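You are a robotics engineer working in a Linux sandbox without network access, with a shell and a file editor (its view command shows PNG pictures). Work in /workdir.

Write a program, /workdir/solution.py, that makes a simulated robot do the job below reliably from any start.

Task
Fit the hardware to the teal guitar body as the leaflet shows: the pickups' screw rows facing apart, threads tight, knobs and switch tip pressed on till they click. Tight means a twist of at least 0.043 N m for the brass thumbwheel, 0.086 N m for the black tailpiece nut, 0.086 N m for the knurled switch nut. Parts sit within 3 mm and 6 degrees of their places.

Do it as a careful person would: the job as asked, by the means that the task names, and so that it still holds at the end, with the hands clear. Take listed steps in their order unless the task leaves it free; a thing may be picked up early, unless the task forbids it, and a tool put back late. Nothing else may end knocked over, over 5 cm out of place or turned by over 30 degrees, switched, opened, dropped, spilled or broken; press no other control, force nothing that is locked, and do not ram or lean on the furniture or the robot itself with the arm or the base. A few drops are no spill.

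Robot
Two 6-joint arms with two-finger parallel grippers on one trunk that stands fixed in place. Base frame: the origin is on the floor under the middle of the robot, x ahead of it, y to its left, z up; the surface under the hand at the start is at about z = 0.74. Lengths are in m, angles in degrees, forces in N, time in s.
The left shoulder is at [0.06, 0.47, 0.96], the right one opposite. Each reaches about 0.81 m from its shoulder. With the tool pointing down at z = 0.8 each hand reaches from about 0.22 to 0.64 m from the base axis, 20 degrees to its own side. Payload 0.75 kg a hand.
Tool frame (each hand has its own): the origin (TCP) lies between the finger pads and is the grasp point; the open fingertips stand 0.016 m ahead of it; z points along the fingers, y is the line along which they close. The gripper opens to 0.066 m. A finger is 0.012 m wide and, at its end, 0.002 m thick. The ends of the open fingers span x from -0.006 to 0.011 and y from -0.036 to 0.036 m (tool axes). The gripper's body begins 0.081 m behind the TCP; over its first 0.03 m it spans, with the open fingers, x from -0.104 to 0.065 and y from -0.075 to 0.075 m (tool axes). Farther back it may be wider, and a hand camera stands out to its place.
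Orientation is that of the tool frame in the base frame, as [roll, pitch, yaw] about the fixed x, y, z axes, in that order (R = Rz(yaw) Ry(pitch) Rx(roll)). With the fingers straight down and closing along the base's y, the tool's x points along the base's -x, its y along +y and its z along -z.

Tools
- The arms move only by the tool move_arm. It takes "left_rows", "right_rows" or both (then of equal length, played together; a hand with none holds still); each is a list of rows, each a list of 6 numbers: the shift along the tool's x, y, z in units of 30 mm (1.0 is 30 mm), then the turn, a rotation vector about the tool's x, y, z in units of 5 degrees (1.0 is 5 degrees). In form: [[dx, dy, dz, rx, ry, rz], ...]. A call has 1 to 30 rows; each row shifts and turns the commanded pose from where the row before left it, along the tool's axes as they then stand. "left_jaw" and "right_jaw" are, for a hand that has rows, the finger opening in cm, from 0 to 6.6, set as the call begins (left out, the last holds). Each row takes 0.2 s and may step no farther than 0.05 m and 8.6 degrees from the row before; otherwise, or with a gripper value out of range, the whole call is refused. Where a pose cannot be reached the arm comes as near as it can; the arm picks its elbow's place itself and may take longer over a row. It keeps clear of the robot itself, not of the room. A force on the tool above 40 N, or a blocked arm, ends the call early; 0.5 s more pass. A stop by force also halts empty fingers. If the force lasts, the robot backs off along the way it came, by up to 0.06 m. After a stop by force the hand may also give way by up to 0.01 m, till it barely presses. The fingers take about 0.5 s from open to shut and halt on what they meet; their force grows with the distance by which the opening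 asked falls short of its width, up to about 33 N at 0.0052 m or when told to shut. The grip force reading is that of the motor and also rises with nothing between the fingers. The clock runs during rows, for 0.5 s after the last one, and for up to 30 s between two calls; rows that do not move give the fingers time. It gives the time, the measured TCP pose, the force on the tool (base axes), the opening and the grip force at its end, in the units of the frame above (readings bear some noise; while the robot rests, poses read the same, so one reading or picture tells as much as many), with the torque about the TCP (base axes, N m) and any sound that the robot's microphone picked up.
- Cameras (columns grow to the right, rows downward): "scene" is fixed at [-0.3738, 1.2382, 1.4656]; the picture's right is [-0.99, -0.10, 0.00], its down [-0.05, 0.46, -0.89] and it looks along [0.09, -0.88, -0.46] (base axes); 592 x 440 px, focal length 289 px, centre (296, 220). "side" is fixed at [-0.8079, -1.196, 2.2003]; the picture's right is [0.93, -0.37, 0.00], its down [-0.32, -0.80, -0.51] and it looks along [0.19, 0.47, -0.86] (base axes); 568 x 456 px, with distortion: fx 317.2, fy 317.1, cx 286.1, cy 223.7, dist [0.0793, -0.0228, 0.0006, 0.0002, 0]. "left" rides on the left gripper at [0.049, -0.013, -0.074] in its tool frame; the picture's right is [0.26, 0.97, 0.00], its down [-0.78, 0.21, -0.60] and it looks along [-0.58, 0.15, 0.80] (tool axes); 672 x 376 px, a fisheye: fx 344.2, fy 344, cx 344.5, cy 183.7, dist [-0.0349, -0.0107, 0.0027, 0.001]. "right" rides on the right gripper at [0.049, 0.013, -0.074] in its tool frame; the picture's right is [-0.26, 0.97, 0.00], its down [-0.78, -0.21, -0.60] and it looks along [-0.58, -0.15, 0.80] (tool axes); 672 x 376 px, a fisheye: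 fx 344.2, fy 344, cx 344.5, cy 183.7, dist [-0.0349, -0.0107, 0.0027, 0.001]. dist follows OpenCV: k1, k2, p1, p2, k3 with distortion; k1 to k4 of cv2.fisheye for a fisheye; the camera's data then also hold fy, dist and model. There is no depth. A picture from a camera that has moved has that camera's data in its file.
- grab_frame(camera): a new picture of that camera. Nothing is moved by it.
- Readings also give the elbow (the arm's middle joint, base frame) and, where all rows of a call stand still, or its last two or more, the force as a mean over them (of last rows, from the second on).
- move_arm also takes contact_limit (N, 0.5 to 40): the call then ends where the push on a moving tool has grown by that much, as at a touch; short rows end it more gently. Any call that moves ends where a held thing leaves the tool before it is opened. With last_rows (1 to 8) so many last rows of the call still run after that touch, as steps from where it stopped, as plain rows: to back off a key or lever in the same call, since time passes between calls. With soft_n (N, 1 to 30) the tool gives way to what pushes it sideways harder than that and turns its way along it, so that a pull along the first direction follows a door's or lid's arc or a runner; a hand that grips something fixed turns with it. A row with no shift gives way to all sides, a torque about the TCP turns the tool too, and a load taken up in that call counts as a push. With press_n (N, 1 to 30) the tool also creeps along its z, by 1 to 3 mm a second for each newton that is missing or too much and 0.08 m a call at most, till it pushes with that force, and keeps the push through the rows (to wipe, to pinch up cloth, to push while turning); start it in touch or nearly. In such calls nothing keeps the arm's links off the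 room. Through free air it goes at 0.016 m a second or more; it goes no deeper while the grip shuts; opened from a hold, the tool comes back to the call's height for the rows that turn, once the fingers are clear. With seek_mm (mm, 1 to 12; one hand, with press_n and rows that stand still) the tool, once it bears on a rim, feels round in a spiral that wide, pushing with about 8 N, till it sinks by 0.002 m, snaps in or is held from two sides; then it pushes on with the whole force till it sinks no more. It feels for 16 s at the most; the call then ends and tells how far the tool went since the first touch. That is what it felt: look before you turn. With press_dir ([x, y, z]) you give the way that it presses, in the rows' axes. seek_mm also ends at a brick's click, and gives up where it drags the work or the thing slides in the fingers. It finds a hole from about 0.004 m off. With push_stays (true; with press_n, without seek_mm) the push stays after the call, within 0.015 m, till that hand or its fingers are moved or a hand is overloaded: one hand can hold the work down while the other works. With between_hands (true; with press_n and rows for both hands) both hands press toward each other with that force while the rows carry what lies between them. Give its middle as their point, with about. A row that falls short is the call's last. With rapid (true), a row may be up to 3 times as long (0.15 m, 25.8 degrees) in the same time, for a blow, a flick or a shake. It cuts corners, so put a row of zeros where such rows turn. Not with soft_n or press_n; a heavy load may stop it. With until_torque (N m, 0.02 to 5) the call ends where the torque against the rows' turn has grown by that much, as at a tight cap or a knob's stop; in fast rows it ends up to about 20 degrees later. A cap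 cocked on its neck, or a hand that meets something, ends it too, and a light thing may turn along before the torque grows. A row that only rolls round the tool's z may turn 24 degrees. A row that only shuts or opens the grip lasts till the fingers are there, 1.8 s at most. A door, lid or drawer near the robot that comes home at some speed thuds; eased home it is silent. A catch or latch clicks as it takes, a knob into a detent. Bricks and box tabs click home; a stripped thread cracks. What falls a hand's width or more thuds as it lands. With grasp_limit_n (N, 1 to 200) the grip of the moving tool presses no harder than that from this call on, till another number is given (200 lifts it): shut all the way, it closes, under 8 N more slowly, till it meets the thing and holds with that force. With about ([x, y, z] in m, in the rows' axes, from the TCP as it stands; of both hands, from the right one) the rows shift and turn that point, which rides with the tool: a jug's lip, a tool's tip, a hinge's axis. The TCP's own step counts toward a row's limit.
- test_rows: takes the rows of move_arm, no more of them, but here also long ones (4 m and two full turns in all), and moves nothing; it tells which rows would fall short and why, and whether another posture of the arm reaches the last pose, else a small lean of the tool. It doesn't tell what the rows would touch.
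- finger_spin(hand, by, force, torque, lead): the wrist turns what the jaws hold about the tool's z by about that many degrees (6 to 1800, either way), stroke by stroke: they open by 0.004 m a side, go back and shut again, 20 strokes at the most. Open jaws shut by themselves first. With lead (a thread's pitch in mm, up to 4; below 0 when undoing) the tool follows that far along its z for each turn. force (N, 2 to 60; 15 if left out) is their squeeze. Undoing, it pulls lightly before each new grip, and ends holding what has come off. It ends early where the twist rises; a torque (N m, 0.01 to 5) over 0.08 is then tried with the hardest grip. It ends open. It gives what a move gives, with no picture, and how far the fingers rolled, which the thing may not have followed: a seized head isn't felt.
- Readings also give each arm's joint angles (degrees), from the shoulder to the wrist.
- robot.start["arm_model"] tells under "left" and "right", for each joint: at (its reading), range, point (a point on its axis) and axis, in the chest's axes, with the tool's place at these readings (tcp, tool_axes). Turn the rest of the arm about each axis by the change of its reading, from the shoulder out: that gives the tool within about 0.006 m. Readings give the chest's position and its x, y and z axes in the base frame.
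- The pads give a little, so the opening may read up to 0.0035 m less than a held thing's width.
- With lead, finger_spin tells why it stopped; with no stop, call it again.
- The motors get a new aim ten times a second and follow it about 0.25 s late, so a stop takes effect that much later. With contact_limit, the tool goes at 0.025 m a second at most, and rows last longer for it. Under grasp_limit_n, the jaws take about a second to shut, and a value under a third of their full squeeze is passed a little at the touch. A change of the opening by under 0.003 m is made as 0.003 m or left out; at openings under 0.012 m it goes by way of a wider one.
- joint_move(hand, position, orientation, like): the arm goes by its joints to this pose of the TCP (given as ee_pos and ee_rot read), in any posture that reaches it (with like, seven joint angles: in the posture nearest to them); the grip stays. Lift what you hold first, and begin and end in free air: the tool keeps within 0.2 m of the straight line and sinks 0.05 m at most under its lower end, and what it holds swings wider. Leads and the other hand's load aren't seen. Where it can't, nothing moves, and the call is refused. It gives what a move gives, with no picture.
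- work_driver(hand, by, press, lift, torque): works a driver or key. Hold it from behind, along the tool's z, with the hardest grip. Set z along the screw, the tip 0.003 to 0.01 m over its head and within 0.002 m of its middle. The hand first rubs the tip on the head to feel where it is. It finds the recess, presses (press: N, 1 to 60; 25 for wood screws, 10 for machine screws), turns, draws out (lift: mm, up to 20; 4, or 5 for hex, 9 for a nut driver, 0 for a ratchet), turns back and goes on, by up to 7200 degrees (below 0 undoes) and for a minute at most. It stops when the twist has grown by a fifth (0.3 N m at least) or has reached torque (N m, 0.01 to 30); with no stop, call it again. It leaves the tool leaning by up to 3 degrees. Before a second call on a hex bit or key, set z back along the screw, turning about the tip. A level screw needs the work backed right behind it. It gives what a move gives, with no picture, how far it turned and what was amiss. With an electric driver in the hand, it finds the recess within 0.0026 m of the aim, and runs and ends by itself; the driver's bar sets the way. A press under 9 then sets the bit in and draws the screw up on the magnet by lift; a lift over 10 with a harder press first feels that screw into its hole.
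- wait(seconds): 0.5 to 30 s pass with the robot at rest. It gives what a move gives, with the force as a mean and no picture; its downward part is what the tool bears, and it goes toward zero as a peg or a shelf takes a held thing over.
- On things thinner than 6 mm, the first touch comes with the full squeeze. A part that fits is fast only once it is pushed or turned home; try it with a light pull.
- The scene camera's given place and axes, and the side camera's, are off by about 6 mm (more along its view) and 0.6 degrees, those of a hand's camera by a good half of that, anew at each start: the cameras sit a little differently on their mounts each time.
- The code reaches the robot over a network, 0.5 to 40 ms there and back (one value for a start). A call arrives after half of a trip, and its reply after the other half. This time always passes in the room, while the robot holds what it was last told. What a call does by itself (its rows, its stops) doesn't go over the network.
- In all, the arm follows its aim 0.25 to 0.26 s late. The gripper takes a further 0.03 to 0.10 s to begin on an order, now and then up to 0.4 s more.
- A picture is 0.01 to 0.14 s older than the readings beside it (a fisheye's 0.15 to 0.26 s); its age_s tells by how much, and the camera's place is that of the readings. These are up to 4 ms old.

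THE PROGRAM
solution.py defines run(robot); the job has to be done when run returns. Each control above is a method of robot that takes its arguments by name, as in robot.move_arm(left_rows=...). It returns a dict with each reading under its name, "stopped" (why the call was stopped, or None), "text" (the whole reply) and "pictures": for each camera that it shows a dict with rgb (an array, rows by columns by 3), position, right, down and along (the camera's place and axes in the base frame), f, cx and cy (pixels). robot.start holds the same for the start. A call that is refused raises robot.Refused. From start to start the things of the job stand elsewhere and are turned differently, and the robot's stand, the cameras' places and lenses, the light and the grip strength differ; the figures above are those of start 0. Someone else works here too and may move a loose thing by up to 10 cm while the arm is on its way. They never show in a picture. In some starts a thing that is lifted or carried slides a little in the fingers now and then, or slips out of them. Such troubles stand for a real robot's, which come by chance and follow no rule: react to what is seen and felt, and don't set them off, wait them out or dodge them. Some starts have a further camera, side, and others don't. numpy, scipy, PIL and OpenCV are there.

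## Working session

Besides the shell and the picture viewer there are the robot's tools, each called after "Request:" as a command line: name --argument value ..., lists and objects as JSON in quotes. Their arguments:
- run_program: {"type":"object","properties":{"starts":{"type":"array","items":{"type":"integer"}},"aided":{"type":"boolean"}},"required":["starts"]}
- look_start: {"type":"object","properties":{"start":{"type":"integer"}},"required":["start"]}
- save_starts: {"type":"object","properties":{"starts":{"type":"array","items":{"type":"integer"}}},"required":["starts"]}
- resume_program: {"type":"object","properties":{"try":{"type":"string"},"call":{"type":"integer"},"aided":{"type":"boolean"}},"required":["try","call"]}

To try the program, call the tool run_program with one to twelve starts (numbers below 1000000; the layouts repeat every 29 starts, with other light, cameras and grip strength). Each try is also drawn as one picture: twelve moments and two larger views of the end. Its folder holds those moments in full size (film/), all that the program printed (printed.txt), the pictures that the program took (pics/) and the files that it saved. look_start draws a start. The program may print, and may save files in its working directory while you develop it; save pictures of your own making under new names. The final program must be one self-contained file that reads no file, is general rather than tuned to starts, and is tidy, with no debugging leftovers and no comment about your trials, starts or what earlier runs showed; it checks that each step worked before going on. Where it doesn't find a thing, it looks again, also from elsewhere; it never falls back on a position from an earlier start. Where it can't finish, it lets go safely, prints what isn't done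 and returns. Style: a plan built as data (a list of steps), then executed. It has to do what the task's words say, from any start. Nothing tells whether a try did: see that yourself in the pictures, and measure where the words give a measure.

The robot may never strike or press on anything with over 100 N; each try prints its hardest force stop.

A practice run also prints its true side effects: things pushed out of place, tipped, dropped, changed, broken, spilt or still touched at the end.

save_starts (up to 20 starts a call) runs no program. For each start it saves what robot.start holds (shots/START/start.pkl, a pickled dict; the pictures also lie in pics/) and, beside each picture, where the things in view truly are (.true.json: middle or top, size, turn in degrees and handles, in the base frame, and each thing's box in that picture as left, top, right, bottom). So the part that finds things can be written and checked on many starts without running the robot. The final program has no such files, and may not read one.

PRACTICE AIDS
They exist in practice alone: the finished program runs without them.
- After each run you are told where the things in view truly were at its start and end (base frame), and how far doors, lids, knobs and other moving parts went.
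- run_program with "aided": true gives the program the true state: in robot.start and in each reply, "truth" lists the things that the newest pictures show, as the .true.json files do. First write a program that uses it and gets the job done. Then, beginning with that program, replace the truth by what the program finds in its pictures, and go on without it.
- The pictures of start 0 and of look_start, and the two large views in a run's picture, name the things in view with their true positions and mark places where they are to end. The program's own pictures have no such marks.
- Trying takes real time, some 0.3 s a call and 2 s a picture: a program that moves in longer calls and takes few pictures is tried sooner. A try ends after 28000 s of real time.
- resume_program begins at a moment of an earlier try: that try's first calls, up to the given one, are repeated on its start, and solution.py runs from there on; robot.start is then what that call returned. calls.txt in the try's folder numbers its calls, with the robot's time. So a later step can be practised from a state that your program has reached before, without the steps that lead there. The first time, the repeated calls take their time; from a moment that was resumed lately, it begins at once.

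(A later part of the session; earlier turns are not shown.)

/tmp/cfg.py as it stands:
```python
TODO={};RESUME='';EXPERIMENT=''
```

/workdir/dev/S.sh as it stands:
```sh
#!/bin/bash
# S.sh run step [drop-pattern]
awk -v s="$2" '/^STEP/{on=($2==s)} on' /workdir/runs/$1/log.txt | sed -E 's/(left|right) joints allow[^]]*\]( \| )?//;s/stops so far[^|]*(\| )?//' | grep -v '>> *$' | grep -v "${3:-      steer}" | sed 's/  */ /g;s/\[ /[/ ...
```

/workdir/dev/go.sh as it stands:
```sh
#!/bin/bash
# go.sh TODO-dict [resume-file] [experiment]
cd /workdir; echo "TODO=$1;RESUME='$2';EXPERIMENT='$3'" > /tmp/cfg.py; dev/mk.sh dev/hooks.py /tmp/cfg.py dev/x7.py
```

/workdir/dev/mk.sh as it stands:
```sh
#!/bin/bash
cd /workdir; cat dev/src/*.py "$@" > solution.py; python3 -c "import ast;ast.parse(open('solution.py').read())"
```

Request:
run_program --starts '[1000,1001,1002,1003,1004,1005,1006,1007,1008,1009]'

```text
start 1000: the program ran to its end; ended at 874 s after 318 calls; force stops 0; side effects: none; picture: runs/038_start1000/film.png
truly, at the start (base frame, m): teal guitar body middle [0.426, 0.047, 0.776], turned -98.0 degrees; covered pickup middle [0.342, 0.411, 0.752], turned -99.0 degrees; cream pickup ring middle [0.427, 0.314, 0.744], turned -89.0 degrees; covered pickup middle [0.755, 0.324, 0.752], turned -25.0 degrees; cream pickup ring middle [0.504, 0.402, 0.744], turned -108.0 degrees; six-saddle bridge middle [0.313, 0.332, 0.747], turned -60.0 degrees; chrome tailpiece middle [0.623, 0.387, 0.747], turned 125.0 degrees; cream control panel middle [0.338, -0.318, 0.756], turned -90.0 degrees; output jack middle [0.283, -0.447, 0.753], turned 121.0 degrees; round switch plate middle [0.685, -0.346, 0.741], turned -57.0 degrees; black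 pickguard middle [0.573, -0.277, 0.749], turned -90.0 degrees; brass thumbwheel middle [0.263, -0.25, 0.744], turned -95.0 degrees; black tailpiece nut middle [0.485, -0.388, 0.747], turned 21.0 degrees; brass thumbwheel middle [0.392, -0.359, 0.744], turned 171.0 degrees; black tailpiece nut middle [0.333, -0.504, 0.747], turned 154.0 degrees; chrome dome knob middle [0.424, -0.458, 0.75], turned -42.0 degrees
truly, at the end (base frame, m): teal guitar body middle [0.426, 0.047, 0.776], turned -98.0 degrees; covered pickup middle [0.427, 0.055, 0.787], turned 83.0 degrees; cream pickup ring middle [0.427, 0.314, 0.744], turned -89.0 degrees; covered pickup middle [0.755, 0.324, 0.752], turned -25.0 degrees; cream pickup ring middle [0.504, 0.402, 0.744], turned -108.0 degrees; six-saddle bridge middle [0.313, 0.332, 0.747], turned -60.0 degrees; chrome tailpiece middle [0.623, 0.387, 0.747], turned 125.0 degrees; cream control panel middle [0.338, -0.318, 0.756], turned -90.0 degrees; output jack middle [0.283, -0.447, 0.753], turned 121.0 degrees; round switch plate middle [0.685, -0.346, 0.741], turned -57.0 degrees; black pickguard middle [0.573, -0.277, 0.749], turned -90.0 degrees; brass thumbwheel middle [0.263, -0.25, 0.744], turned -95.0 degrees; black tailpiece nut middle [0.485, -0.388, 0.747], turned 21.0 degrees; black tailpiece nut middle [0.333, -0.504, 0.747], turned 154.0 degrees; chrome dome knob middle [0.424, -0.458, 0.75], turned -42.0 degrees; chrome dome knob middle [0.591, -0.441, 0.75], turned 100.0 degrees
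neck pickup: no arm can bring the pickup to its place
neck pickup: no arm can bring the pickup to its place
neck pickup: no arm can bring the pickup to its place
neck pickup: no arm can bring the pickup to its place
neck pickup: no arm can bring the pickup to its place
neck pickup: no arm can bring the pickup to its place
neck pickup: no arm can bring the pickup to its place
neck pickup: no arm can bring the pickup to its place
neck pickup: no arm can bring the pickup to its place
neck pickup: no arm can bring the pickup to its place
neck pickup: no arm can bring the pickup to its place
neck pickup: no arm can bring the pickup to its place
neck pickup: no arm can bring the pickup to its place
neck pickup: no arm can bring the pickup to its place
Stopped: the pickup could not be fitted.
Not done: neck pickup, pickup ring 1, pickup ring 2, thumbwheel 1, thumbwheel 2, bridge, tailpiece, tailpiece nut 1, tailpiece nut 2, output jack, control panel, knob 1, knob 2, knob 3, knob 4, pickguard, switch plate, switch nut, switch tip

start 1001: the program ran to its end; ended at 2162 s after 1258 calls; force stops 1, the hardest at 40 N; side effects: none; picture: runs/038_start1001/film.png
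truly, at the start (base frame, m): teal guitar body middle [0.444, -0.023, 0.776], turned -91.0 degrees; covered pickup middle [0.288, 0.256, 0.752], turned -172.0 degrees; cream pickup ring middle [0.422, 0.27, 0.744], turned 1.0 degrees; covered pickup middle [0.344, 0.345, 0.752], turned -92.0 degrees; cream pickup ring middle [0.507, 0.277, 0.744], turned 88.0 degrees; six-saddle bridge middle [0.615, 0.303, 0.747], turned -158.0 degrees; chrome tailpiece middle [0.687, 0.313, 0.747], turned -11.0 degrees; cream control panel middle [0.312, -0.359, 0.756], turned -88.0 degrees; output jack middle [0.431, -0.286, 0.753], turned -66.0 degrees; round switch plate middle [0.535, -0.436, 0.741], turned -79.0 degrees; black pickguard middle [0.576, -0.335, 0.749], turned -94.0 degrees; brass thumbwheel middle [0.412, -0.384, 0.744], turned 121.0 degrees; black tailpiece nut middle [0.488, -0.484, 0.747], turned -37.0 degrees; brass thumbwheel middle [0.41, -0.504, 0.744], turned 15.0 degrees; black tailpiece nut middle [0.707, -0.351, 0.747], turned -98.0 degrees; chrome dome knob middle [0.547, -0.497, 0.75], turned -104.0 degrees
truly, at the end (base frame, m): teal guitar body middle [0.444, -0.024, 0.776], turned -91.0 degrees; covered pickup middle [0.445, -0.015, 0.787], turned 89.0 degrees; cream pickup ring middle [0.445, -0.016, 0.791], turned -91.0 degrees; covered pickup middle [0.443, -0.108, 0.787], turned -91.0 degrees; cream pickup ring middle [0.444, -0.108, 0.791], turned -91.0 degrees; six-saddle bridge middle [0.446, 0.037, 0.804], turned -91.0 degrees; chrome tailpiece middle [0.447, 0.087, 0.796], turned 88.0 degrees; cream control panel middle [0.34, 0.064, 0.787], turned 97.0 degrees; output jack middle [0.418, 0.147, 0.784], turned -22.0 degrees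; round switch plate middle [0.535, -0.173, 0.788], turned -24.0 degrees; black pickguard middle [0.362, -0.11, 0.795], turned -91.0 degrees; black tailpiece nut middle [0.488, 0.086, 0.803], turned 32.0 degrees; brass thumbwheel middle [0.483, 0.036, 0.793], turned 89.0 degrees; black tailpiece nut middle [0.406, 0.088, 0.803], turned -52.0 degrees; chrome dome knob middle [0.342, 0.045, 0.802], turned -40.0 degrees; chrome dome knob middle [0.337, 0.082, 0.802], turned -54.0 degrees
thumbwheel 2: the thumbwheel is not in the fingers
All the hardware is fitted.

start 1002: the program ran to its end; ended at 2352 s after 1408 calls; force stops 0; side effects: none; picture: runs/038_start1002/film.png
truly, at the start (base frame, m): teal guitar body middle [0.447, 0.077, 0.776], turned -90.0 degrees; covered pickup middle [0.388, 0.415, 0.752], turned -82.0 degrees; cream pickup ring middle [0.678, 0.454, 0.744], turned -115.0 degrees; covered pickup middle [0.31, 0.432, 0.752], turned -177.0 degrees; cream pickup ring middle [0.538, 0.375, 0.744], turned 142.0 degrees; six-saddle bridge middle [0.508, 0.472, 0.747], turned -83.0 degrees; chrome tailpiece middle [0.712, 0.355, 0.747], turned 72.0 degrees; cream control panel middle [0.346, -0.241, 0.756], turned -84.0 degrees; output jack middle [0.661, -0.273, 0.753], turned 162.0 degrees; round switch plate middle [0.63, -0.351, 0.741], turned -83.0 degrees; black pickguard middle [0.573, -0.227, 0.749], turned -90.0 degrees; brass thumbwheel middle [0.493, -0.373, 0.744], turned -61.0 degrees; black tailpiece nut middle [0.496, -0.3, 0.747], turned 102.0 degrees; brass thumbwheel middle [0.441, -0.194, 0.744], turned 117.0 degrees; black tailpiece nut middle [0.636, -0.146, 0.747], turned -48.0 degrees; chrome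 dome knob middle [0.439, -0.32, 0.75], turned 72.0 degrees
truly, at the end (base frame, m): teal guitar body middle [0.423, 0.072, 0.776], turned -98.0 degrees; covered pickup middle [0.412, -0.012, 0.787], turned -98.0 degrees; cream pickup ring middle [0.413, -0.011, 0.791], turned -98.0 degrees; covered pickup middle [0.425, 0.08, 0.787], turned 82.0 degrees; cream pickup ring middle [0.426, 0.08, 0.791], turned 82.0 degrees; six-saddle bridge middle [0.431, 0.132, 0.804], turned -98.0 degrees; chrome tailpiece middle [0.438, 0.182, 0.796], turned 82.0 degrees; cream control panel middle [0.331, 0.171, 0.787], turned -90.0 degrees; output jack middle [0.416, 0.245, 0.784], turned -148.0 degrees; round switch plate middle [0.511, -0.087, 0.788], turned -68.0 degrees; black pickguard middle [0.331, -0.005, 0.795], turned -98.0 degrees; brass thumbwheel middle [0.395, 0.137, 0.793], turned 19.0 degrees; black tailpiece nut middle [0.479, 0.176, 0.803], turned 162.0 degrees; brass thumbwheel middle [0.468, 0.127, 0.793], turned 180.0 degrees; black tailpiece nut middle [0.398, 0.187, 0.803], turned -38.0 degrees; chrome dome knob middle [0.331, 0.152, 0.802], turned 122.0 degrees
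switch plate: the switch plate is not in the fingers
switch plate: the switch plate is not in the fingers
switch plate: the switch plate is not in the fingers
switch plate: the switch plate is not in the fingers
switch plate: the right arm was stopped on its way: stopped in row 4 (right hand): the held thing left the tool; the commanded pose is now the measured one
switch plate: the switch plate is not in the fingers
switch plate: the right arm was stopped on its way: stopped in row 3 (right hand): the held thing left the tool; the commanded pose is now the measured one
switch plate: the switch plate is not in the fingers
switch plate: the right arm was stopped on its way: stopped in row 3 (right hand): the held thing left the tool; the commanded pose is now the measured one
switch plate: the switch plate is not in the fingers
switch plate: the right arm was stopped on its way: stopped in row 3 (right hand): the held thing left the tool; the commanded pose is now the measured one
switch plate: the switch plate is not in the fingers
switch plate: the switch plate is not in the fingers
switch plate: the right arm was stopped on its way: stopped in row 3 (right hand): the held thing left the tool; the commanded pose is now the measured one
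Stopped: the switch plate could not be fitted.
Not done: switch plate, switch nut, switch tip

start 1003: the program ran to its end; ended at 2261 s after 1357 calls; force stops 0; side effects: none; picture: runs/038_start1003/film.png
truly, at the start (base frame, m): teal guitar body middle [0.447, 0.077, 0.776], turned -90.0 degrees; covered pickup middle [0.342, 0.377, 0.752], turned 40.0 degrees; cream pickup ring middle [0.476, 0.354, 0.744], turned -151.0 degrees; covered pickup middle [0.677, 0.384, 0.752], turned 177.0 degrees; cream pickup ring middle [0.457, 0.448, 0.744], turned -89.0 degrees; six-saddle bridge middle [0.571, 0.39, 0.747], turned 16.0 degrees; chrome tailpiece middle [0.647, 0.235, 0.747], turned -180.0 degrees; cream control panel middle [0.377, -0.177, 0.756], turned -171.0 degrees; output jack middle [0.367, -0.292, 0.753], turned 172.0 degrees; round switch plate middle [0.64, -0.361, 0.741], turned -100.0 degrees; black pickguard middle [0.573, -0.227, 0.749], turned -90.0 degrees; brass thumbwheel middle [0.662, -0.09, 0.744], turned -29.0 degrees; black tailpiece nut middle [0.51, -0.191, 0.747], turned 138.0 degrees; brass thumbwheel middle [0.646, -0.184, 0.744], turned 126.0 degrees; black tailpiece nut middle [0.664, -0.242, 0.747], turned 25.0 degrees; chrome dome knob middle [0.318, -0.325, 0.75], turned -179.0 degrees
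truly, at the end (base frame, m): teal guitar body middle [0.427, 0.076, 0.776], turned -95.0 degrees; covered pickup middle [0.429, 0.084, 0.787], turned 85.0 degrees; cream pickup ring middle [0.421, -0.008, 0.791], turned 85.0 degrees; covered pickup middle [0.42, -0.009, 0.787], turned -95.0 degrees; cream pickup ring middle [0.43, 0.084, 0.791], turned -95.0 degrees; six-saddle bridge middle [0.433, 0.136, 0.804], turned 85.0 degrees; chrome tailpiece middle [0.439, 0.187, 0.796], turned 84.0 degrees; cream control panel middle [0.331, 0.171, 0.787], turned 93.0 degrees; output jack middle [0.414, 0.248, 0.784], turned -144.0 degrees; round switch plate middle [0.508, -0.079, 0.788], turned 37.0 degrees; black pickguard middle [0.338, -0.006, 0.795], turned -95.0 degrees; brass thumbwheel middle [0.397, 0.14, 0.793], turned 6.0 degrees; black tailpiece nut middle [0.479, 0.182, 0.803], turned 179.0 degrees; brass thumbwheel middle [0.471, 0.133, 0.793], turned 159.0 degrees; black tailpiece nut middle [0.398, 0.19, 0.803], turned 59.0 degrees; chrome dome knob middle [0.329, 0.228, 0.802], turned -125.0 degrees
All the hardware is fitted.

start 1004: the program ran to its end; ended at 2507 s after 1523 calls; force stops 1, the hardest at 40 N; side effects: none; picture: runs/038_start1004/film.png
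truly, at the start (base frame, m): teal guitar body middle [0.453, 0.029, 0.776], turned -90.0 degrees; covered pickup middle [0.292, 0.314, 0.752], turned 23.0 degrees; cream pickup ring middle [0.376, 0.316, 0.744], turned 161.0 degrees; covered pickup middle [0.289, 0.415, 0.752], turned -23.0 degrees; cream pickup ring middle [0.383, 0.419, 0.744], turned -6.0 degrees; six-saddle bridge middle [0.715, 0.265, 0.747], turned -91.0 degrees; chrome tailpiece middle [0.523, 0.362, 0.747], turned 167.0 degrees; cream control panel middle [0.318, -0.312, 0.756], turned -108.0 degrees; output jack middle [0.483, -0.307, 0.753], turned 88.0 degrees; round switch plate middle [0.581, -0.396, 0.748], turned -97.0 degrees; black pickguard middle [0.582, -0.269, 0.749], turned -89.0 degrees; brass thumbwheel middle [0.38, -0.441, 0.744], turned -83.0 degrees; black tailpiece nut middle [0.439, -0.478, 0.747], turned 109.0 degrees; brass thumbwheel middle [0.509, -0.223, 0.744], turned 36.0 degrees; black tailpiece nut middle [0.67, -0.491, 0.747], turned -54.0 degrees; chrome dome knob middle [0.421, -0.294, 0.75], turned 93.0 degrees
truly, at the end (base frame, m): teal guitar body middle [0.454, 0.027, 0.776], turned -90.0 degrees; covered pickup middle [0.455, -0.058, 0.787], turned -90.0 degrees; cream pickup ring middle [0.456, 0.036, 0.791], turned -90.0 degrees; covered pickup middle [0.455, 0.035, 0.787], turned 90.0 degrees; cream pickup ring middle [0.454, -0.058, 0.791], turned -90.0 degrees; chrome tailpiece middle [0.457, 0.138, 0.796], turned 89.0 degrees; cream control panel middle [0.351, 0.115, 0.787], turned 98.0 degrees; output jack middle [0.427, 0.198, 0.784], turned 149.0 degrees; black pickguard middle [0.373, -0.061, 0.795], turned -90.0 degrees; black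 tailpiece nut middle [0.497, 0.138, 0.803], turned 14.0 degrees; black tailpiece nut middle [0.415, 0.138, 0.803], turned 3.0 degrees; chrome dome knob middle [0.343, 0.171, 0.802], turned 137.0 degrees; chrome dome knob middle [0.348, 0.134, 0.802], turned -112.0 degrees; black machine head middle [0.331, -0.564, 0.763], turned -86.0 degrees; black machine head middle [0.331, -0.622, 0.763], turned -93.0 degrees; black machine head middle [0.331, -0.676, 0.763], turned -88.0 degrees
thumbwheel 1: the thumbwheel is not in the fingers
bridge: the fingers did not get around the bridge
tailpiece nut 1: the tailpiece nut is not in the fingers
tailpiece nut 1: the fingers lost the tailpiece nut
tailpiece nut 1: the fingers lost the tailpiece nut
switch plate: the switch plate is not where it was
All the hardware is fitted.

start 1005: the program ran to its end; ended at 2280 s after 1327 calls; force stops 0; side effects: none; picture: runs/038_start1005/film.png
truly, at the start (base frame, m): teal guitar body middle [0.497, -0.023, 0.776], turned -90.0 degrees; covered pickup middle [0.452, 0.248, 0.752], turned -150.0 degrees; cream pickup ring middle [0.606, 0.333, 0.744], turned -157.0 degrees; covered pickup middle [0.376, 0.355, 0.752], turned -40.0 degrees; cream pickup ring middle [0.483, 0.354, 0.744], turned 133.0 degrees; six-saddle bridge middle [0.701, 0.363, 0.747], turned 168.0 degrees; chrome tailpiece middle [0.603, 0.24, 0.747], turned -83.0 degrees; cream control panel middle [0.317, -0.327, 0.756], turned -97.0 degrees; output jack middle [0.489, -0.286, 0.753], turned -9.0 degrees; round switch plate middle [0.636, -0.447, 0.747], turned -60.0 degrees; black pickguard middle [0.621, -0.336, 0.749], turned -93.0 degrees; brass thumbwheel middle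 [0.386, -0.323, 0.744], turned 26.0 degrees; black tailpiece nut middle [0.377, -0.262, 0.747], turned -118.0 degrees; brass thumbwheel middle [0.407, -0.412, 0.744], turned -156.0 degrees; black tailpiece nut middle [0.707, -0.31, 0.747], turned -114.0 degrees; chrome dome knob middle [0.438, -0.351, 0.75], turned -77.0 degrees
truly, at the end (base frame, m): teal guitar body middle [0.496, -0.026, 0.776], turned -90.0 degrees; covered pickup middle [0.498, -0.112, 0.787], turned -89.0 degrees; cream pickup ring middle [0.498, -0.112, 0.791], turned 90.0 degrees; covered pickup middle [0.496, -0.018, 0.787], turned 91.0 degrees; cream pickup ring middle [0.497, -0.019, 0.791], turned -89.0 degrees; six-saddle bridge middle [0.496, 0.035, 0.804], turned 90.0 degrees; chrome tailpiece middle [0.495, 0.085, 0.796], turned -90.0 degrees; cream control panel middle [0.39, 0.058, 0.787], turned 98.0 degrees; output jack middle [0.465, 0.145, 0.784], turned 32.0 degrees; round switch plate middle [0.592, -0.173, 0.788], turned 88.0 degrees; black pickguard middle [0.416, -0.115, 0.795], turned -90.0 degrees; black tailpiece nut middle [0.537, 0.085, 0.803], turned -93.0 degrees; black tailpiece nut middle [0.455, 0.084, 0.803], turned -76.0 degrees; chrome dome knob middle [0.387, 0.077, 0.802], turned -30.0 degrees; chrome dome knob middle [0.382, 0.115, 0.802], turned 58.0 degrees; knurled switch nut middle [0.592, -0.173, 0.792], turned -25.0 degrees
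switch nut: the fingers lost the switch nut
All the hardware is fitted.

start 1006: the program ran to its end; ended at 600 s after 349 calls; force stops 0; side effects: none; picture: runs/038_start1006/film.png
truly, at the start (base frame, m): teal guitar body middle [0.447, 0.027, 0.776], turned -90.0 degrees; covered pickup middle [0.294, 0.289, 0.752], turned -95.0 degrees; cream pickup ring middle [0.487, 0.356, 0.744], turned -95.0 degrees; covered pickup middle [0.32, 0.383, 0.752], turned 76.0 degrees; cream pickup ring middle [0.715, 0.343, 0.744], turned 177.0 degrees; six-saddle bridge middle [0.586, 0.407, 0.747], turned 149.0 degrees; chrome tailpiece middle [0.598, 0.304, 0.747], turned 93.0 degrees; cream control panel middle [0.315, -0.381, 0.756], turned -81.0 degrees; output jack middle [0.703, -0.278, 0.753], turned 77.0 degrees; round switch plate middle [0.561, -0.386, 0.746], turned -125.0 degrees; black pickguard middle [0.574, -0.268, 0.749], turned -94.0 degrees; brass thumbwheel middle [0.393, -0.229, 0.744], turned -71.0 degrees; black tailpiece nut middle [0.472, -0.254, 0.747], turned 174.0 degrees; brass thumbwheel middle [0.428, -0.316, 0.744], turned 135.0 degrees; black tailpiece nut middle [0.518, -0.289, 0.747], turned -96.0 degrees; chrome dome knob middle [0.431, -0.375, 0.75], turned 40.0 degrees
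truly, at the end (base frame, m): teal guitar body middle [0.447, 0.027, 0.776], turned -90.0 degrees; covered pickup middle [0.448, 0.035, 0.787], turned 90.0 degrees; cream pickup ring middle [0.449, 0.034, 0.791], turned -90.0 degrees; covered pickup middle [0.448, -0.058, 0.787], turned -90.0 degrees; cream pickup ring middle [0.806, 0.399, 0.744], turned -176.0 degrees; six-saddle bridge middle [0.586, 0.407, 0.747], turned 149.0 degrees; chrome tailpiece middle [0.598, 0.304, 0.747], turned 93.0 degrees; cream control panel middle [0.315, -0.381, 0.756], turned -81.0 degrees; output jack middle [0.703, -0.278, 0.753], turned 77.0 degrees; round switch plate middle [0.561, -0.386, 0.746], turned -125.0 degrees; black pickguard middle [0.574, -0.268, 0.749], turned -94.0 degrees; brass thumbwheel middle [0.393, -0.229, 0.744], turned -71.0 degrees; chrome dome knob middle [0.431, -0.375, 0.75], turned 40.0 degrees; chrome dome knob middle [0.646, -0.395, 0.75], turned 179.0 degrees; chrome dome knob middle [0.431, -0.453, 0.75], turned -89.0 degrees; knurled switch nut middle [0.282, -0.273, 0.743], turned -87.0 degrees
pickup ring 2: the fingers did not get around the pickup ring
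pickup ring 2: the fingers did not get around the pickup ring
pickup ring 2: the pickup ring is not in the fingers
pickup ring 2: the pickup ring is not in the fingers
pickup ring 2: the pickup ring is not in the fingers
pickup ring 2: the pickup ring is not in the fingers
pickup ring 2: the pickup ring is not in the fingers
pickup ring 2: the fingers did not get around the pickup ring
pickup ring 2: the pickup ring is not in the fingers
pickup ring 2: the pickup ring is not in the fingers
pickup ring 2: the pickup ring is not in the fingers
pickup ring 2: the pickup ring is not in the fingers
pickup ring 2: the pickup ring is not in the fingers
pickup ring 2: no arm can bring the pickup ring to its place
Stopped: the pickup ring could not be fitted.
Not done: pickup ring 2, thumbwheel 1, thumbwheel 2, bridge, tailpiece, tailpiece nut 1, tailpiece nut 2, output jack, control panel, knob 1, knob 2, knob 3, knob 4, pickguard, switch plate, switch nut, switch tip

start 1007: the program ran to its end; ended at 2301 s after 1377 calls; force stops 1, the hardest at 40 N; side effects: none; picture: runs/038_start1007/film.png
truly, at the start (base frame, m): teal guitar body middle [0.447, 0.027, 0.776], turned -90.0 degrees; covered pickup middle [0.278, 0.308, 0.752], turned -176.0 degrees; cream pickup ring middle [0.451, 0.295, 0.744], turned -177.0 degrees; covered pickup middle [0.295, 0.397, 0.752], turned -75.0 degrees; cream pickup ring middle [0.475, 0.401, 0.744], turned 112.0 degrees; six-saddle bridge middle [0.577, 0.328, 0.747], turned 40.0 degrees; chrome tailpiece middle [0.655, 0.347, 0.747], turned 6.0 degrees; cream control panel middle [0.405, -0.276, 0.756], turned 8.0 degrees; output jack middle [0.452, -0.474, 0.753], turned 15.0 degrees; round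 switch plate middle [0.572, -0.389, 0.749], turned -81.0 degrees; black pickguard middle [0.573, -0.276, 0.749], turned -90.0 degrees; brass thumbwheel middle [0.522, -0.473, 0.744], turned -9.0 degrees; black tailpiece nut middle [0.708, -0.264, 0.747], turned 168.0 degrees; brass thumbwheel middle [0.27, -0.25, 0.744], turned 67.0 degrees; black tailpiece nut middle [0.387, -0.334, 0.747], turned -75.0 degrees; chrome dome knob middle [0.38, -0.439, 0.75], turned 87.0 degrees
truly, at the end (base frame, m): teal guitar body middle [0.447, 0.026, 0.776], turned -90.0 degrees; covered pickup middle [0.448, 0.034, 0.787], turned 90.0 degrees; cream pickup ring middle [0.449, 0.035, 0.791], turned -89.0 degrees; covered pickup middle [0.449, -0.059, 0.787], turned -90.0 degrees; cream pickup ring middle [0.449, -0.058, 0.791], turned -90.0 degrees; six-saddle bridge middle [0.448, 0.087, 0.804], turned 90.0 degrees; chrome tailpiece middle [0.448, 0.137, 0.796], turned -90.0 degrees; cream control panel middle [0.342, 0.111, 0.787], turned -82.0 degrees; output jack middle [0.419, 0.197, 0.784], turned 94.0 degrees; round switch plate middle [0.542, -0.122, 0.788], turned 70.0 degrees; black pickguard middle [0.367, -0.064, 0.795], turned -90.0 degrees; brass thumbwheel middle [0.411, 0.087, 0.793], turned 64.0 degrees; black tailpiece nut middle [0.407, 0.137, 0.803], turned -160.0 degrees; brass thumbwheel middle [0.485, 0.087, 0.793], turned 96.0 degrees; black tailpiece nut middle [0.489, 0.137, 0.803], turned -36.0 degrees; chrome dome knob middle [0.339, 0.13, 0.802], turned 177.0 degrees
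pickup ring 1: the pickup ring is not where it was
switch plate: the switch plate lies badly in the fingers
switch nut: the fingers did not get around the switch nut
All the hardware is fitted.

start 1008: the program ran to its end; ended at 2182 s after 1204 calls; force stops 0; side effects: none; picture: runs/038_start1008/film.png
truly, at the start (base frame, m): teal guitar body middle [0.447, 0.027, 0.776], turned -90.0 degrees; covered pickup middle [0.352, 0.333, 0.752], turned -83.0 degrees; cream pickup ring middle [0.457, 0.302, 0.744], turned -83.0 degrees; covered pickup middle [0.306, 0.402, 0.752], turned -74.0 degrees; cream pickup ring middle [0.423, 0.408, 0.744], turned -83.0 degrees; six-saddle bridge middle [0.545, 0.36, 0.747], turned 158.0 degrees; chrome tailpiece middle [0.661, 0.336, 0.747], turned -64.0 degrees; cream control panel middle [0.305, -0.295, 0.756], turned -92.0 degrees; output jack middle [0.676, -0.349, 0.753], turned 40.0 degrees; round switch plate middle [0.647, -0.279, 0.741], turned -77.0 degrees; black pickguard middle [0.573, -0.276, 0.749], turned -90.0 degrees; brass thumbwheel middle [0.519, -0.313, 0.744], turned 93.0 degrees; black tailpiece nut middle [0.45, -0.285, 0.747], turned 74.0 degrees; brass thumbwheel middle [0.364, -0.263, 0.744], turned -148.0 degrees; black tailpiece nut middle [0.313, -0.455, 0.747], turned -157.0 degrees; chrome dome knob middle [0.446, -0.236, 0.75], turned -28.0 degrees
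truly, at the end (base frame, m): teal guitar body middle [0.447, 0.023, 0.776], turned -90.0 degrees; covered pickup middle [0.449, -0.061, 0.787], turned -89.0 degrees; cream pickup ring middle [0.449, -0.062, 0.791], turned 90.0 degrees; covered pickup middle [0.448, 0.032, 0.787], turned 90.0 degrees; cream pickup ring middle [0.449, 0.032, 0.791], turned -90.0 degrees; six-saddle bridge middle [0.447, 0.085, 0.804], turned 90.0 degrees; chrome tailpiece middle [0.448, 0.134, 0.796], turned 91.0 degrees; cream control panel middle [0.341, 0.108, 0.787], turned 98.0 degrees; output jack middle [0.417, 0.193, 0.784], turned 105.0 degrees; round switch plate middle [0.544, -0.123, 0.788], turned -4.0 degrees; black pickguard middle [0.367, -0.066, 0.795], turned -89.0 degrees; brass thumbwheel middle [0.411, 0.084, 0.793], turned 125.0 degrees; black tailpiece nut middle [0.406, 0.134, 0.803], turned 93.0 degrees; brass thumbwheel middle [0.485, 0.084, 0.793], turned -149.0 degrees; black tailpiece nut middle [0.488, 0.134, 0.803], turned -102.0 degrees; chrome dome knob middle [0.338, 0.126, 0.802], turned -102.0 degrees
neck pickup: the pickup is not where it was
control panel: the right arm was stopped on its way: stopped in row 7 (right hand): the held thing left the tool; the commanded pose is now the measured one
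switch plate: the right arm was stopped on its way: stopped in row 16 (right hand): the held thing left the tool; the commanded pose is now the measured one
All the hardware is fitted.

start 1009: the program ran to its end; ended at 2446 s after 1418 calls; force stops 0; side effects: none; picture: runs/038_start1009/film.png
truly, at the start (base frame, m): teal guitar body middle [0.497, -0.023, 0.776], turned -90.0 degrees; covered pickup middle [0.39, 0.274, 0.752], turned -93.0 degrees; cream pickup ring middle [0.492, 0.275, 0.744], turned -90.0 degrees; covered pickup middle [0.378, 0.357, 0.752], turned 157.0 degrees; cream pickup ring middle [0.512, 0.371, 0.744], turned 176.0 degrees; six-saddle bridge middle [0.618, 0.294, 0.747], turned 102.0 degrees; chrome tailpiece middle [0.746, 0.304, 0.747], turned 83.0 degrees; cream control panel middle [0.404, -0.367, 0.756], turned -129.0 degrees; output jack middle [0.307, -0.347, 0.753], turned -102.0 degrees; round switch plate middle [0.679, -0.448, 0.741], turned -79.0 degrees; black pickguard middle [0.623, -0.327, 0.749], turned -90.0 degrees; brass thumbwheel middle [0.359, -0.517, 0.744], turned -59.0 degrees; black tailpiece nut middle [0.732, -0.288, 0.747], turned -55.0 degrees; brass thumbwheel middle [0.568, -0.534, 0.744], turned -23.0 degrees; black tailpiece nut middle [0.61, -0.5, 0.747], turned -45.0 degrees; chrome dome knob middle [0.527, -0.361, 0.75], turned -80.0 degrees
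truly, at the end (base frame, m): teal guitar body middle [0.497, -0.028, 0.776], turned -90.0 degrees; covered pickup middle [0.497, -0.113, 0.787], turned -90.0 degrees; cream pickup ring middle [0.499, -0.02, 0.791], turned -90.0 degrees; covered pickup middle [0.498, -0.02, 0.787], turned 90.0 degrees; cream pickup ring middle [0.497, -0.113, 0.791], turned 90.0 degrees; six-saddle bridge middle [0.499, 0.032, 0.804], turned 90.0 degrees; chrome tailpiece middle [0.499, 0.082, 0.796], turned 89.0 degrees; cream control panel middle [0.392, 0.058, 0.787], turned 97.0 degrees; output jack middle [0.469, 0.143, 0.784], turned -19.0 degrees; round switch plate middle [0.591, -0.176, 0.788], turned 4.0 degrees; black pickguard middle [0.416, -0.117, 0.795], turned -90.0 degrees; brass thumbwheel middle [0.535, 0.032, 0.793], turned -13.0 degrees; black tailpiece nut middle [0.458, 0.083, 0.803], turned -28.0 degrees; black tailpiece nut middle [0.54, 0.082, 0.803], turned 14.0 degrees; chrome dome knob middle [0.385, 0.114, 0.802], turned -27.0 degrees; black machine head middle [0.381, -0.614, 0.763], turned -86.0 degrees
neck pickup: the fingers did not get around the pickup
thumbwheel 1: the fingers lost the thumbwheel
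All the hardware is fitted.
```

```bash
cd /workdir; dev/go.sh "{1000:[0,1],1002:[17],1006:[2,3]}"
```

```text
(no output)
```

Request:
run_program --starts '[1000,1002,1006]' --aided true

```text
start 1000: the program ran to its end; ended at 259 s after 150 calls; force stops 0; side effects: none; picture: runs/039_start1000/film.png
truly, at the start (base frame, m): teal guitar body middle [0.426, 0.047, 0.776], turned -98.0 degrees; covered pickup middle [0.342, 0.411, 0.752], turned -99.0 degrees; cream pickup ring middle [0.427, 0.314, 0.744], turned -89.0 degrees; covered pickup middle [0.755, 0.324, 0.752], turned -25.0 degrees; cream pickup ring middle [0.504, 0.402, 0.744], turned -108.0 degrees; six-saddle bridge middle [0.313, 0.332, 0.747], turned -60.0 degrees; chrome tailpiece middle [0.623, 0.387, 0.747], turned 125.0 degrees; cream control panel middle [0.338, -0.318, 0.756], turned -90.0 degrees; output jack middle [0.283, -0.447, 0.753], turned 121.0 degrees; round switch plate middle [0.685, -0.346, 0.741], turned -57.0 degrees; black pickguard middle [0.573, -0.277, 0.749], turned -90.0 degrees; brass thumbwheel middle [0.263, -0.25, 0.744], turned -95.0 degrees; black tailpiece nut middle [0.485, -0.388, 0.747], turned 21.0 degrees; brass thumbwheel middle [0.392, -0.359, 0.744], turned 171.0 degrees; black tailpiece nut middle [0.333, -0.504, 0.747], turned 154.0 degrees; chrome dome knob middle [0.424, -0.458, 0.75], turned -42.0 degrees
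truly, at the end (base frame, m): teal guitar body middle [0.426, 0.047, 0.776], turned -98.0 degrees; covered pickup middle [0.427, 0.056, 0.787], turned 83.0 degrees; cream pickup ring middle [0.427, 0.314, 0.744], turned -89.0 degrees; covered pickup middle [0.416, -0.037, 0.787], turned -98.0 degrees; cream pickup ring middle [0.504, 0.402, 0.744], turned -108.0 degrees; six-saddle bridge middle [0.313, 0.332, 0.747], turned -60.0 degrees; chrome tailpiece middle [0.623, 0.387, 0.747], turned 125.0 degrees; cream control panel middle [0.338, -0.318, 0.756], turned -90.0 degrees; output jack middle [0.283, -0.447, 0.753], turned 121.0 degrees; round switch plate middle [0.685, -0.346, 0.741], turned -57.0 degrees; black pickguard middle [0.573, -0.277, 0.749], turned -90.0 degrees; brass thumbwheel middle [0.263, -0.25, 0.744], turned -95.0 degrees; black tailpiece nut middle [0.485, -0.388, 0.747], turned 21.0 degrees; brass thumbwheel middle [0.392, -0.359, 0.744], turned 171.0 degrees; black tailpiece nut middle [0.333, -0.504, 0.747], turned 154.0 degrees; chrome dome knob middle [0.424, -0.458, 0.75], turned -42.0 degrees

start 1002: the program ran to its end; ended at 221 s after 136 calls; force stops 0; side effects: none; picture: runs/039_start1002/film.png
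truly, at the start (base frame, m): teal guitar body middle [0.447, 0.077, 0.776], turned -90.0 degrees; covered pickup middle [0.388, 0.415, 0.752], turned -82.0 degrees; cream pickup ring middle [0.678, 0.454, 0.744], turned -115.0 degrees; covered pickup middle [0.31, 0.432, 0.752], turned -177.0 degrees; cream pickup ring middle [0.538, 0.375, 0.744], turned 142.0 degrees; six-saddle bridge middle [0.508, 0.472, 0.747], turned -83.0 degrees; chrome tailpiece middle [0.712, 0.355, 0.747], turned 72.0 degrees; cream control panel middle [0.346, -0.241, 0.756], turned -84.0 degrees; output jack middle [0.661, -0.273, 0.753], turned 162.0 degrees; round switch plate middle [0.63, -0.351, 0.741], turned -83.0 degrees; black pickguard middle [0.573, -0.227, 0.749], turned -90.0 degrees; brass thumbwheel middle [0.493, -0.373, 0.744], turned -61.0 degrees; black tailpiece nut middle [0.496, -0.3, 0.747], turned 102.0 degrees; brass thumbwheel middle [0.441, -0.194, 0.744], turned 117.0 degrees; black tailpiece nut middle [0.636, -0.146, 0.747], turned -48.0 degrees; chrome dome knob middle [0.439, -0.32, 0.75], turned 72.0 degrees
truly, at the end (base frame, m): teal guitar body middle [0.428, 0.075, 0.776], turned -96.0 degrees; covered pickup middle [0.388, 0.415, 0.752], turned -82.0 degrees; cream pickup ring middle [0.678, 0.454, 0.744], turned -115.0 degrees; covered pickup middle [0.31, 0.432, 0.752], turned -177.0 degrees; cream pickup ring middle [0.538, 0.375, 0.744], turned 142.0 degrees; six-saddle bridge middle [0.508, 0.472, 0.747], turned -83.0 degrees; chrome tailpiece middle [0.712, 0.355, 0.747], turned 72.0 degrees; cream control panel middle [0.346, -0.241, 0.756], turned -84.0 degrees; output jack middle [0.661, -0.273, 0.753], turned 162.0 degrees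; round switch plate middle [0.506, -0.081, 0.788], turned -72.0 degrees; black pickguard middle [0.573, -0.227, 0.749], turned -90.0 degrees; brass thumbwheel middle [0.493, -0.373, 0.744], turned -61.0 degrees; black tailpiece nut middle [0.636, -0.146, 0.747], turned -48.0 degrees; chrome dome knob middle [0.34, -0.418, 0.75], turned -45.0 degrees; chrome dome knob middle [0.411, -0.419, 0.75], turned 178.0 degrees; black machine head middle [0.331, -0.514, 0.763], turned -86.0 degrees

start 1006: the program ran to its end; ended at 311 s after 177 calls; force stops 0; side effects: none; picture: runs/039_start1006/film.png
truly, at the start (base frame, m): teal guitar body middle [0.447, 0.027, 0.776], turned -90.0 degrees; covered pickup middle [0.294, 0.289, 0.752], turned -95.0 degrees; cream pickup ring middle [0.487, 0.356, 0.744], turned -95.0 degrees; covered pickup middle [0.32, 0.383, 0.752], turned 76.0 degrees; cream pickup ring middle [0.715, 0.343, 0.744], turned 177.0 degrees; six-saddle bridge middle [0.586, 0.407, 0.747], turned 149.0 degrees; chrome tailpiece middle [0.598, 0.304, 0.747], turned 93.0 degrees; cream control panel middle [0.315, -0.381, 0.756], turned -81.0 degrees; output jack middle [0.703, -0.278, 0.753], turned 77.0 degrees; round switch plate middle [0.561, -0.386, 0.746], turned -125.0 degrees; black pickguard middle [0.574, -0.268, 0.749], turned -94.0 degrees; brass thumbwheel middle [0.393, -0.229, 0.744], turned -71.0 degrees; black tailpiece nut middle [0.472, -0.254, 0.747], turned 174.0 degrees; brass thumbwheel middle [0.428, -0.316, 0.744], turned 135.0 degrees; black tailpiece nut middle [0.518, -0.289, 0.747], turned -96.0 degrees; chrome dome knob middle [0.431, -0.375, 0.75], turned 40.0 degrees
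truly, at the end (base frame, m): teal guitar body middle [0.447, 0.027, 0.776], turned -90.0 degrees; covered pickup middle [0.294, 0.289, 0.752], turned -95.0 degrees; cream pickup ring middle [0.449, 0.034, 0.791], turned -90.0 degrees; covered pickup middle [0.32, 0.383, 0.752], turned 76.0 degrees; cream pickup ring middle [0.448, -0.057, 0.791], turned 90.0 degrees; six-saddle bridge middle [0.586, 0.407, 0.747], turned 149.0 degrees; chrome tailpiece middle [0.598, 0.304, 0.747], turned 93.0 degrees; cream control panel middle [0.315, -0.381, 0.756], turned -81.0 degrees; output jack middle [0.703, -0.278, 0.753], turned 77.0 degrees; round switch plate middle [0.561, -0.386, 0.746], turned -125.0 degrees; black pickguard middle [0.574, -0.268, 0.749], turned -94.0 degrees; brass thumbwheel middle [0.393, -0.229, 0.744], turned -71.0 degrees; black tailpiece nut middle [0.518, -0.289, 0.747], turned -96.0 degrees; chrome dome knob middle [0.431, -0.375, 0.75], turned 40.0 degrees; chrome dome knob middle [0.646, -0.395, 0.75], turned 179.0 degrees; chrome dome knob middle [0.481, -0.296, 0.75], turned 164.0 degrees
pickup ring 2: the fingers did not get around the pickup ring
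pickup ring 2: the pickup ring is not in the fingers
pickup ring 2: the pickup ring is not in the fingers
```

```bash
cd /workdir; dev/S.sh 039_start1000 1 '      steer\|    body\|    host' | cut -c1-140 | head -30; dev/S.sh 039_start1006 3 '    body\|    host' | cut -c1-140 | head -64;  dev/S.sh 039_start1002 17 '    body\|    host\|shove' | cut -c1-140 | head -24; ls runs/038_start1000 runs/038_start1000/pics | head -12 | tr '\n' ' '; cat dev/nr.py
```

```text
STEP 1 neck pickup t176
 leg left relay cost 25.8 lean 33 t176 #97 gap 66.1 ff 0 F [-17. 17. -2.] 
 inspect p39 pickup [-2.6 -0.5 -2.6 0.3 0.1 0.3] 157/194
 at [0.82 0.58 -0.79 -0.26 0.42 0.4] t190 #106 gap 65.5 ff 0 F [28. -6. -0.] 
 shut [0.9 0.38 -1.41 -0.42 0.33 0.09] t192 #107 gap 41.3 ff 27 F [8. -1. 1.] 
 in hand p40 pickup [1.5 -1.5 4.4 8. -1.7 -0.4] 120/182
 put [-0.56 0.45 -0.08 -0.26 -0.03 -0.11] t203 #112 gap 38.8 ff 27 F [7. -16. -3.] 
 leg right last cost 1.9 lean 12 t100 #114 gap 66.1 ff 0 F [10. 2. -2.] 
 inspect p41 pickup [-0.2 -1.2 1.8 -0.3 -0.2 0.1] 163/194
 at [-1.56 0.74 -1.26 -0. 0.31 0.01] t225 #125 gap 53.9 ff 0 F [-10. -16. 0.] 
 shut [-1.78 0.42 -1.2 -0.16 0.3 0.21] t226 #126 gap 37.4 ff 27 F [-2. -2. 3.] 
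 in hand p42 pickup [0.8 0.2 0.1 0. -0. 0.2] 133/174
 over [0.51 -0.29 13.57 -0.35 -0.95 0.23] t238 #135 gap 37.4 ff 27 F [-9. -13. -0.] 
 in [-0.57 -1.38 8.59 -0.24 -0.36 0.47] t238 #136 gap 37.4 ff 27 F [2. 6. 5.] 
 down [-1.23 -2.02 5.2 -0.65 -0.74 0.19] t241 #138 gap 37.4 ff 27 F [-22. -24. 10.] 
 #141 >> the right tool went since the first touch: [0.0012, -0.0022, -0.0049] | stopped in row 2 (right hand): it sank and bears again, or 
 seek [0.44 -0.38 0.6 -0.14 0.24 0.13] t249 #142 gap 37.4 ff 27 F [7. 9. 3.] 
 down [-0.84 -0.29 0.43 -0.04 0.53 0.09] t251 #144 gap 37.4 ff 27 F [8. 13. -0.] 
 released p44 pickup [-0.6 -0.5 1.7 -0.6 -0.4 -0.1] 149/194
 truth [([-9.0, -0.0, 0.0], [-12, 12], 83.0, 0), ([85.0, 2.0, 0.0], [-12, 12], -98.0, 0)]
== saved 1 call 149
END fails [] t259
STEP 3 pickup ring 2 t170
 leg left relay cost 16.4 lean 36 t170 #93 gap 66.0 ff 0 F [17. -20. -2.] 
 inspect p39 pickup ring [-3.7 0.1 -1.3 0.1 0.2 -0.1] 233/233
 steer [3.12 0.61 5.07]
 steer [3.72 0.16 4.17]
 steer [3.62 0.07 4.17]
 steer [3.52 0.08 4.17]
 at [4.15 -2.82 -2.14 1.06 1.16 0.61] t182 #100 gap 66.0 ff 0 F [27. -1. 3.] 

TROUBLE the fingers did not get around the pickup ring t182 #100 gap 66.0 ff 0 F [27. -1. 3.] 
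 spot pickup ring 0.68 0.07 0.05 0.03 0.03
 leg left relay cost 17.8 lean 29 t192 #104 gap 66.0 ff 0 F [30. -4. -0.] 
 inspect p41 pickup ring [-0.2 -0.2 -0.5 -0.2 0.1 0.] 230/230
 steer [2.24 -0.8 4.17]
 steer [2.34 -1.09 3.87]
 steer [1.45 -1.25 2.47]
 steer [0.18 -1.12 1.35]
 steer [0.28 -1.13 1.46]
 steer [0.28 -1.13 1.46]
 at [-1.62 -0.38 -0.84 0.42 -0.48 -0.23] t206 #113 gap 66.0 ff 0 F [-2. -1. 5.] 
 shut [-0.7 1.71 -1.86 0.35 -0.53 0.21] t208 #114 gap 0.0 ff 26 F [6. -1. 4.] 

TROUBLE the pickup ring is not in the fingers t208 #114 gap 0.0 ff 26 F [6. -1. 4.] 
 spot pickup ring 0.72 0.05 0.04 0.03 0.03
 leg left relay cost 20.1 lean 36 t217 #119 gap 65.8 ff 0 F [8. -1. -6.] 
 inspect p43 pickup ring [-0.3 -0.6 -0.9 -0.3 0.2 -0.2] 229/229
 steer [0.35 -0.19 0.77]
 steer [0.74 -0.61 0.97]
 steer [-0.24 -0.61 -0.54]
 at [0.1 -0.68 0.5 0.18 0.43 0.33] t228 #125 gap 65.8 ff 0 F [14. -2. 0.] 
 shut [2.33 -1.38 1.8 0.35 0.35 0.15] t230 #126 gap 3.6 ff 33 F [16. -1. 0.] 

TROUBLE the pickup ring is not in the fingers t230 #126 gap 3.6 ff 33 F [16. -1. 0.] 
 spot pickup ring 0.81 0.05 0.05 0.04 0.04 0.03
 leg left relay cost 12.9 lean 41 t239 #131 gap 65.8 ff 0 F [32. -4. -1.] 
 inspect p45 pickup ring [0.8 -1.8 -0.2 -0.3 0.2 -0.3] 234/234
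 steer [1.4 -0.57 -0.8]
 steer [1.41 -0.15 2.31]
 steer [-0.15 0.02 1.62]
 steer [0.34 0.32 0.63]
 at [-0.46 0.46 -0.43 0.32 -0.04 -0.18] t252 #138 gap 65.8 ff 0 F [-26. -1. 6.] 
 shut [-0.49 0.73 -0.41 0.22 0.06 0.05] t254 #139 gap 48.1 ff 33 F [-19. 0. 6.] 
 in hand p46 pickup ring [0.9 -0. 0.2 0. -0.2 0.2] 135/152
 steer [-0.05 -0.56 1.08]
 steer [-0.04 -0.65 1.07]
 steer [-0.05 -0.55 0.98]
 put [-0.33 0.89 0.69 0.91 0.79 0.32] t266 #146 gap 48.1 ff 33 F [2. -4. 6.] 
 leg right last cost 0.5 lean 6 t100 #148 gap 66.0 ff 0 F [11. 3. -2.] 
 inspect p47 pickup ring [0.4 0.1 0.5 -0. 0. 0.5] 232/234
 steer [-0.24 1.13 -0.21]
 steer [-0.71 0.42 -1.09]
 steer [-1.19 -0.32 0.25]
 steer [1.03 0.76 1.06]
 steer [1.02 0.86 1.06]
 steer [0.14 -0.07 0.79]
 at [-0.01 -0.14 -0.79 -0.08 -0.21 0.01] t286 #158 gap 61.1 ff 0 F [9. 14. -1.] 
 shut [1.02 0.68 0.52 -0.08 -0.21 -0.01] t288 #159 gap 48.1 ff 33 F [15. 21. 1.] 
 in hand p48 pickup ring [-0.4 -0. -0.8 0.2 0.2 0.2] 166/189
 steer [0.4 0.45 -0.09]
 steer [0.5 0.36 0.93]
 steer [0.5 0.54 0.52]
 steer [0.29 0.46 0.52]
 steer [-0.51 -0.63 -1.14]
 steer [-0.21 -0.43 -0.05]
STEP 17 switch plate t115
 steer [1.2 -1.07 -0.45]
 steer [0.83 0.42 0.85]
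 steer [0.22 0.54 0.45]
 steer [0.09 0.1 -0.7]
 steer [3.13 -1.96 -0.35]
 steer [2.43 -2.38 0.03]
 steer [3.63 -3.13 0.49]
 steer [2.31 -2.44 0.57]
 steer [2.6 -1.82 0.94]
 steer [0.88 -0.93 1.24]
 steer [2.26 0.4 1.62]
 steer [-0.05 0.78 2.11]
 steer [2.17 1.12 2.21]
 steer [1. 1.42 2.32]
 steer [1.23 0.45 2.49]
 steer [0.74 0.63 2.49]
 leg right last cost 1.2 lean 6 t174 #97 gap 65.8 ff 0 F [-13. -20. -4.] 
 inspect p38 switch plate [0.3 -0. 0.3 -0. -0. -0.] 102/103
 steer [2.11 0.11 1.73]
 steer [1.82 0.49 1.23]
 steer [1.72 0.51 1.23]
 steer [1.12 0.31 1.33]
 steer [0.82 0.2 1.32]
runs/038_start1000: calls.txt film film.png pics printed.txt solution.py  runs/038_start1000/pics: 000_left.json 000_left.png 000_right.json exec(open('/workdir/dev/lib.py').read())
key=lambda k:k.name if not k.righted else key(k.righted[0])+'L'
KINDS_={key(k):k for k in [*globals().copy().values(),*sum(ATTITUDES.values(),[])] if isinstance(k,Kind)}
def shop_of(f):
    st=load('/workdir/runs/010_start0/001l_cal.pkl')['read'];s=Fitter(Fake(st),[x.kind for x in PLAN]);d=load(f)
    s.body=d['body'];s.spots=d.get('spots',[])
    for a,v in zip(s.arms,d['arms']):a.__dict__.update(v)
    s.things=[Thing(**{**t,'kind':KINDS_[t['kind']]}) for t in d['things']];return s
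def plan(s,i,t=None):
    import time;step=PLAN[i];t=t or s.loose(step.kind);w='%s (%.0f,%.0f) %.0f: '%(key(t.kind),*t.pose[:2,3],bearing(t.pose[:2,0]));t0=time.time()
    try:
        for n in range(7):
            leg=route(s.arms,s.relief(t),s.body,t,raised(s.body@s.seat_of(step),step.floor),step.care,s.vacant(t))
            if leg.arm is None:raise Trouble
            G=leg.start@leg.approach;e=leg.ends[leg.end];E=e@leg.grasp
            w+='%s%s%.0f>%.0f(%.0f) '%(leg.arm.name[0].upper(),'*'*(not np.allclose(leg.grasp,leg.approach)),180-tilt(G),(180-tilt(E))*np.sign(-E[2,0]),leg.cost);t.pose=e;t.aboard=e[2,3]>770
            if leg.last and t.kind.righted:t.pose=e@t.kind.righted[1];t.kind=t.kind.righted[0]
            elif leg.last:break
    except Trouble:w+='FAIL'
    return w+' %.0fs'%(time.time()-t0)
```

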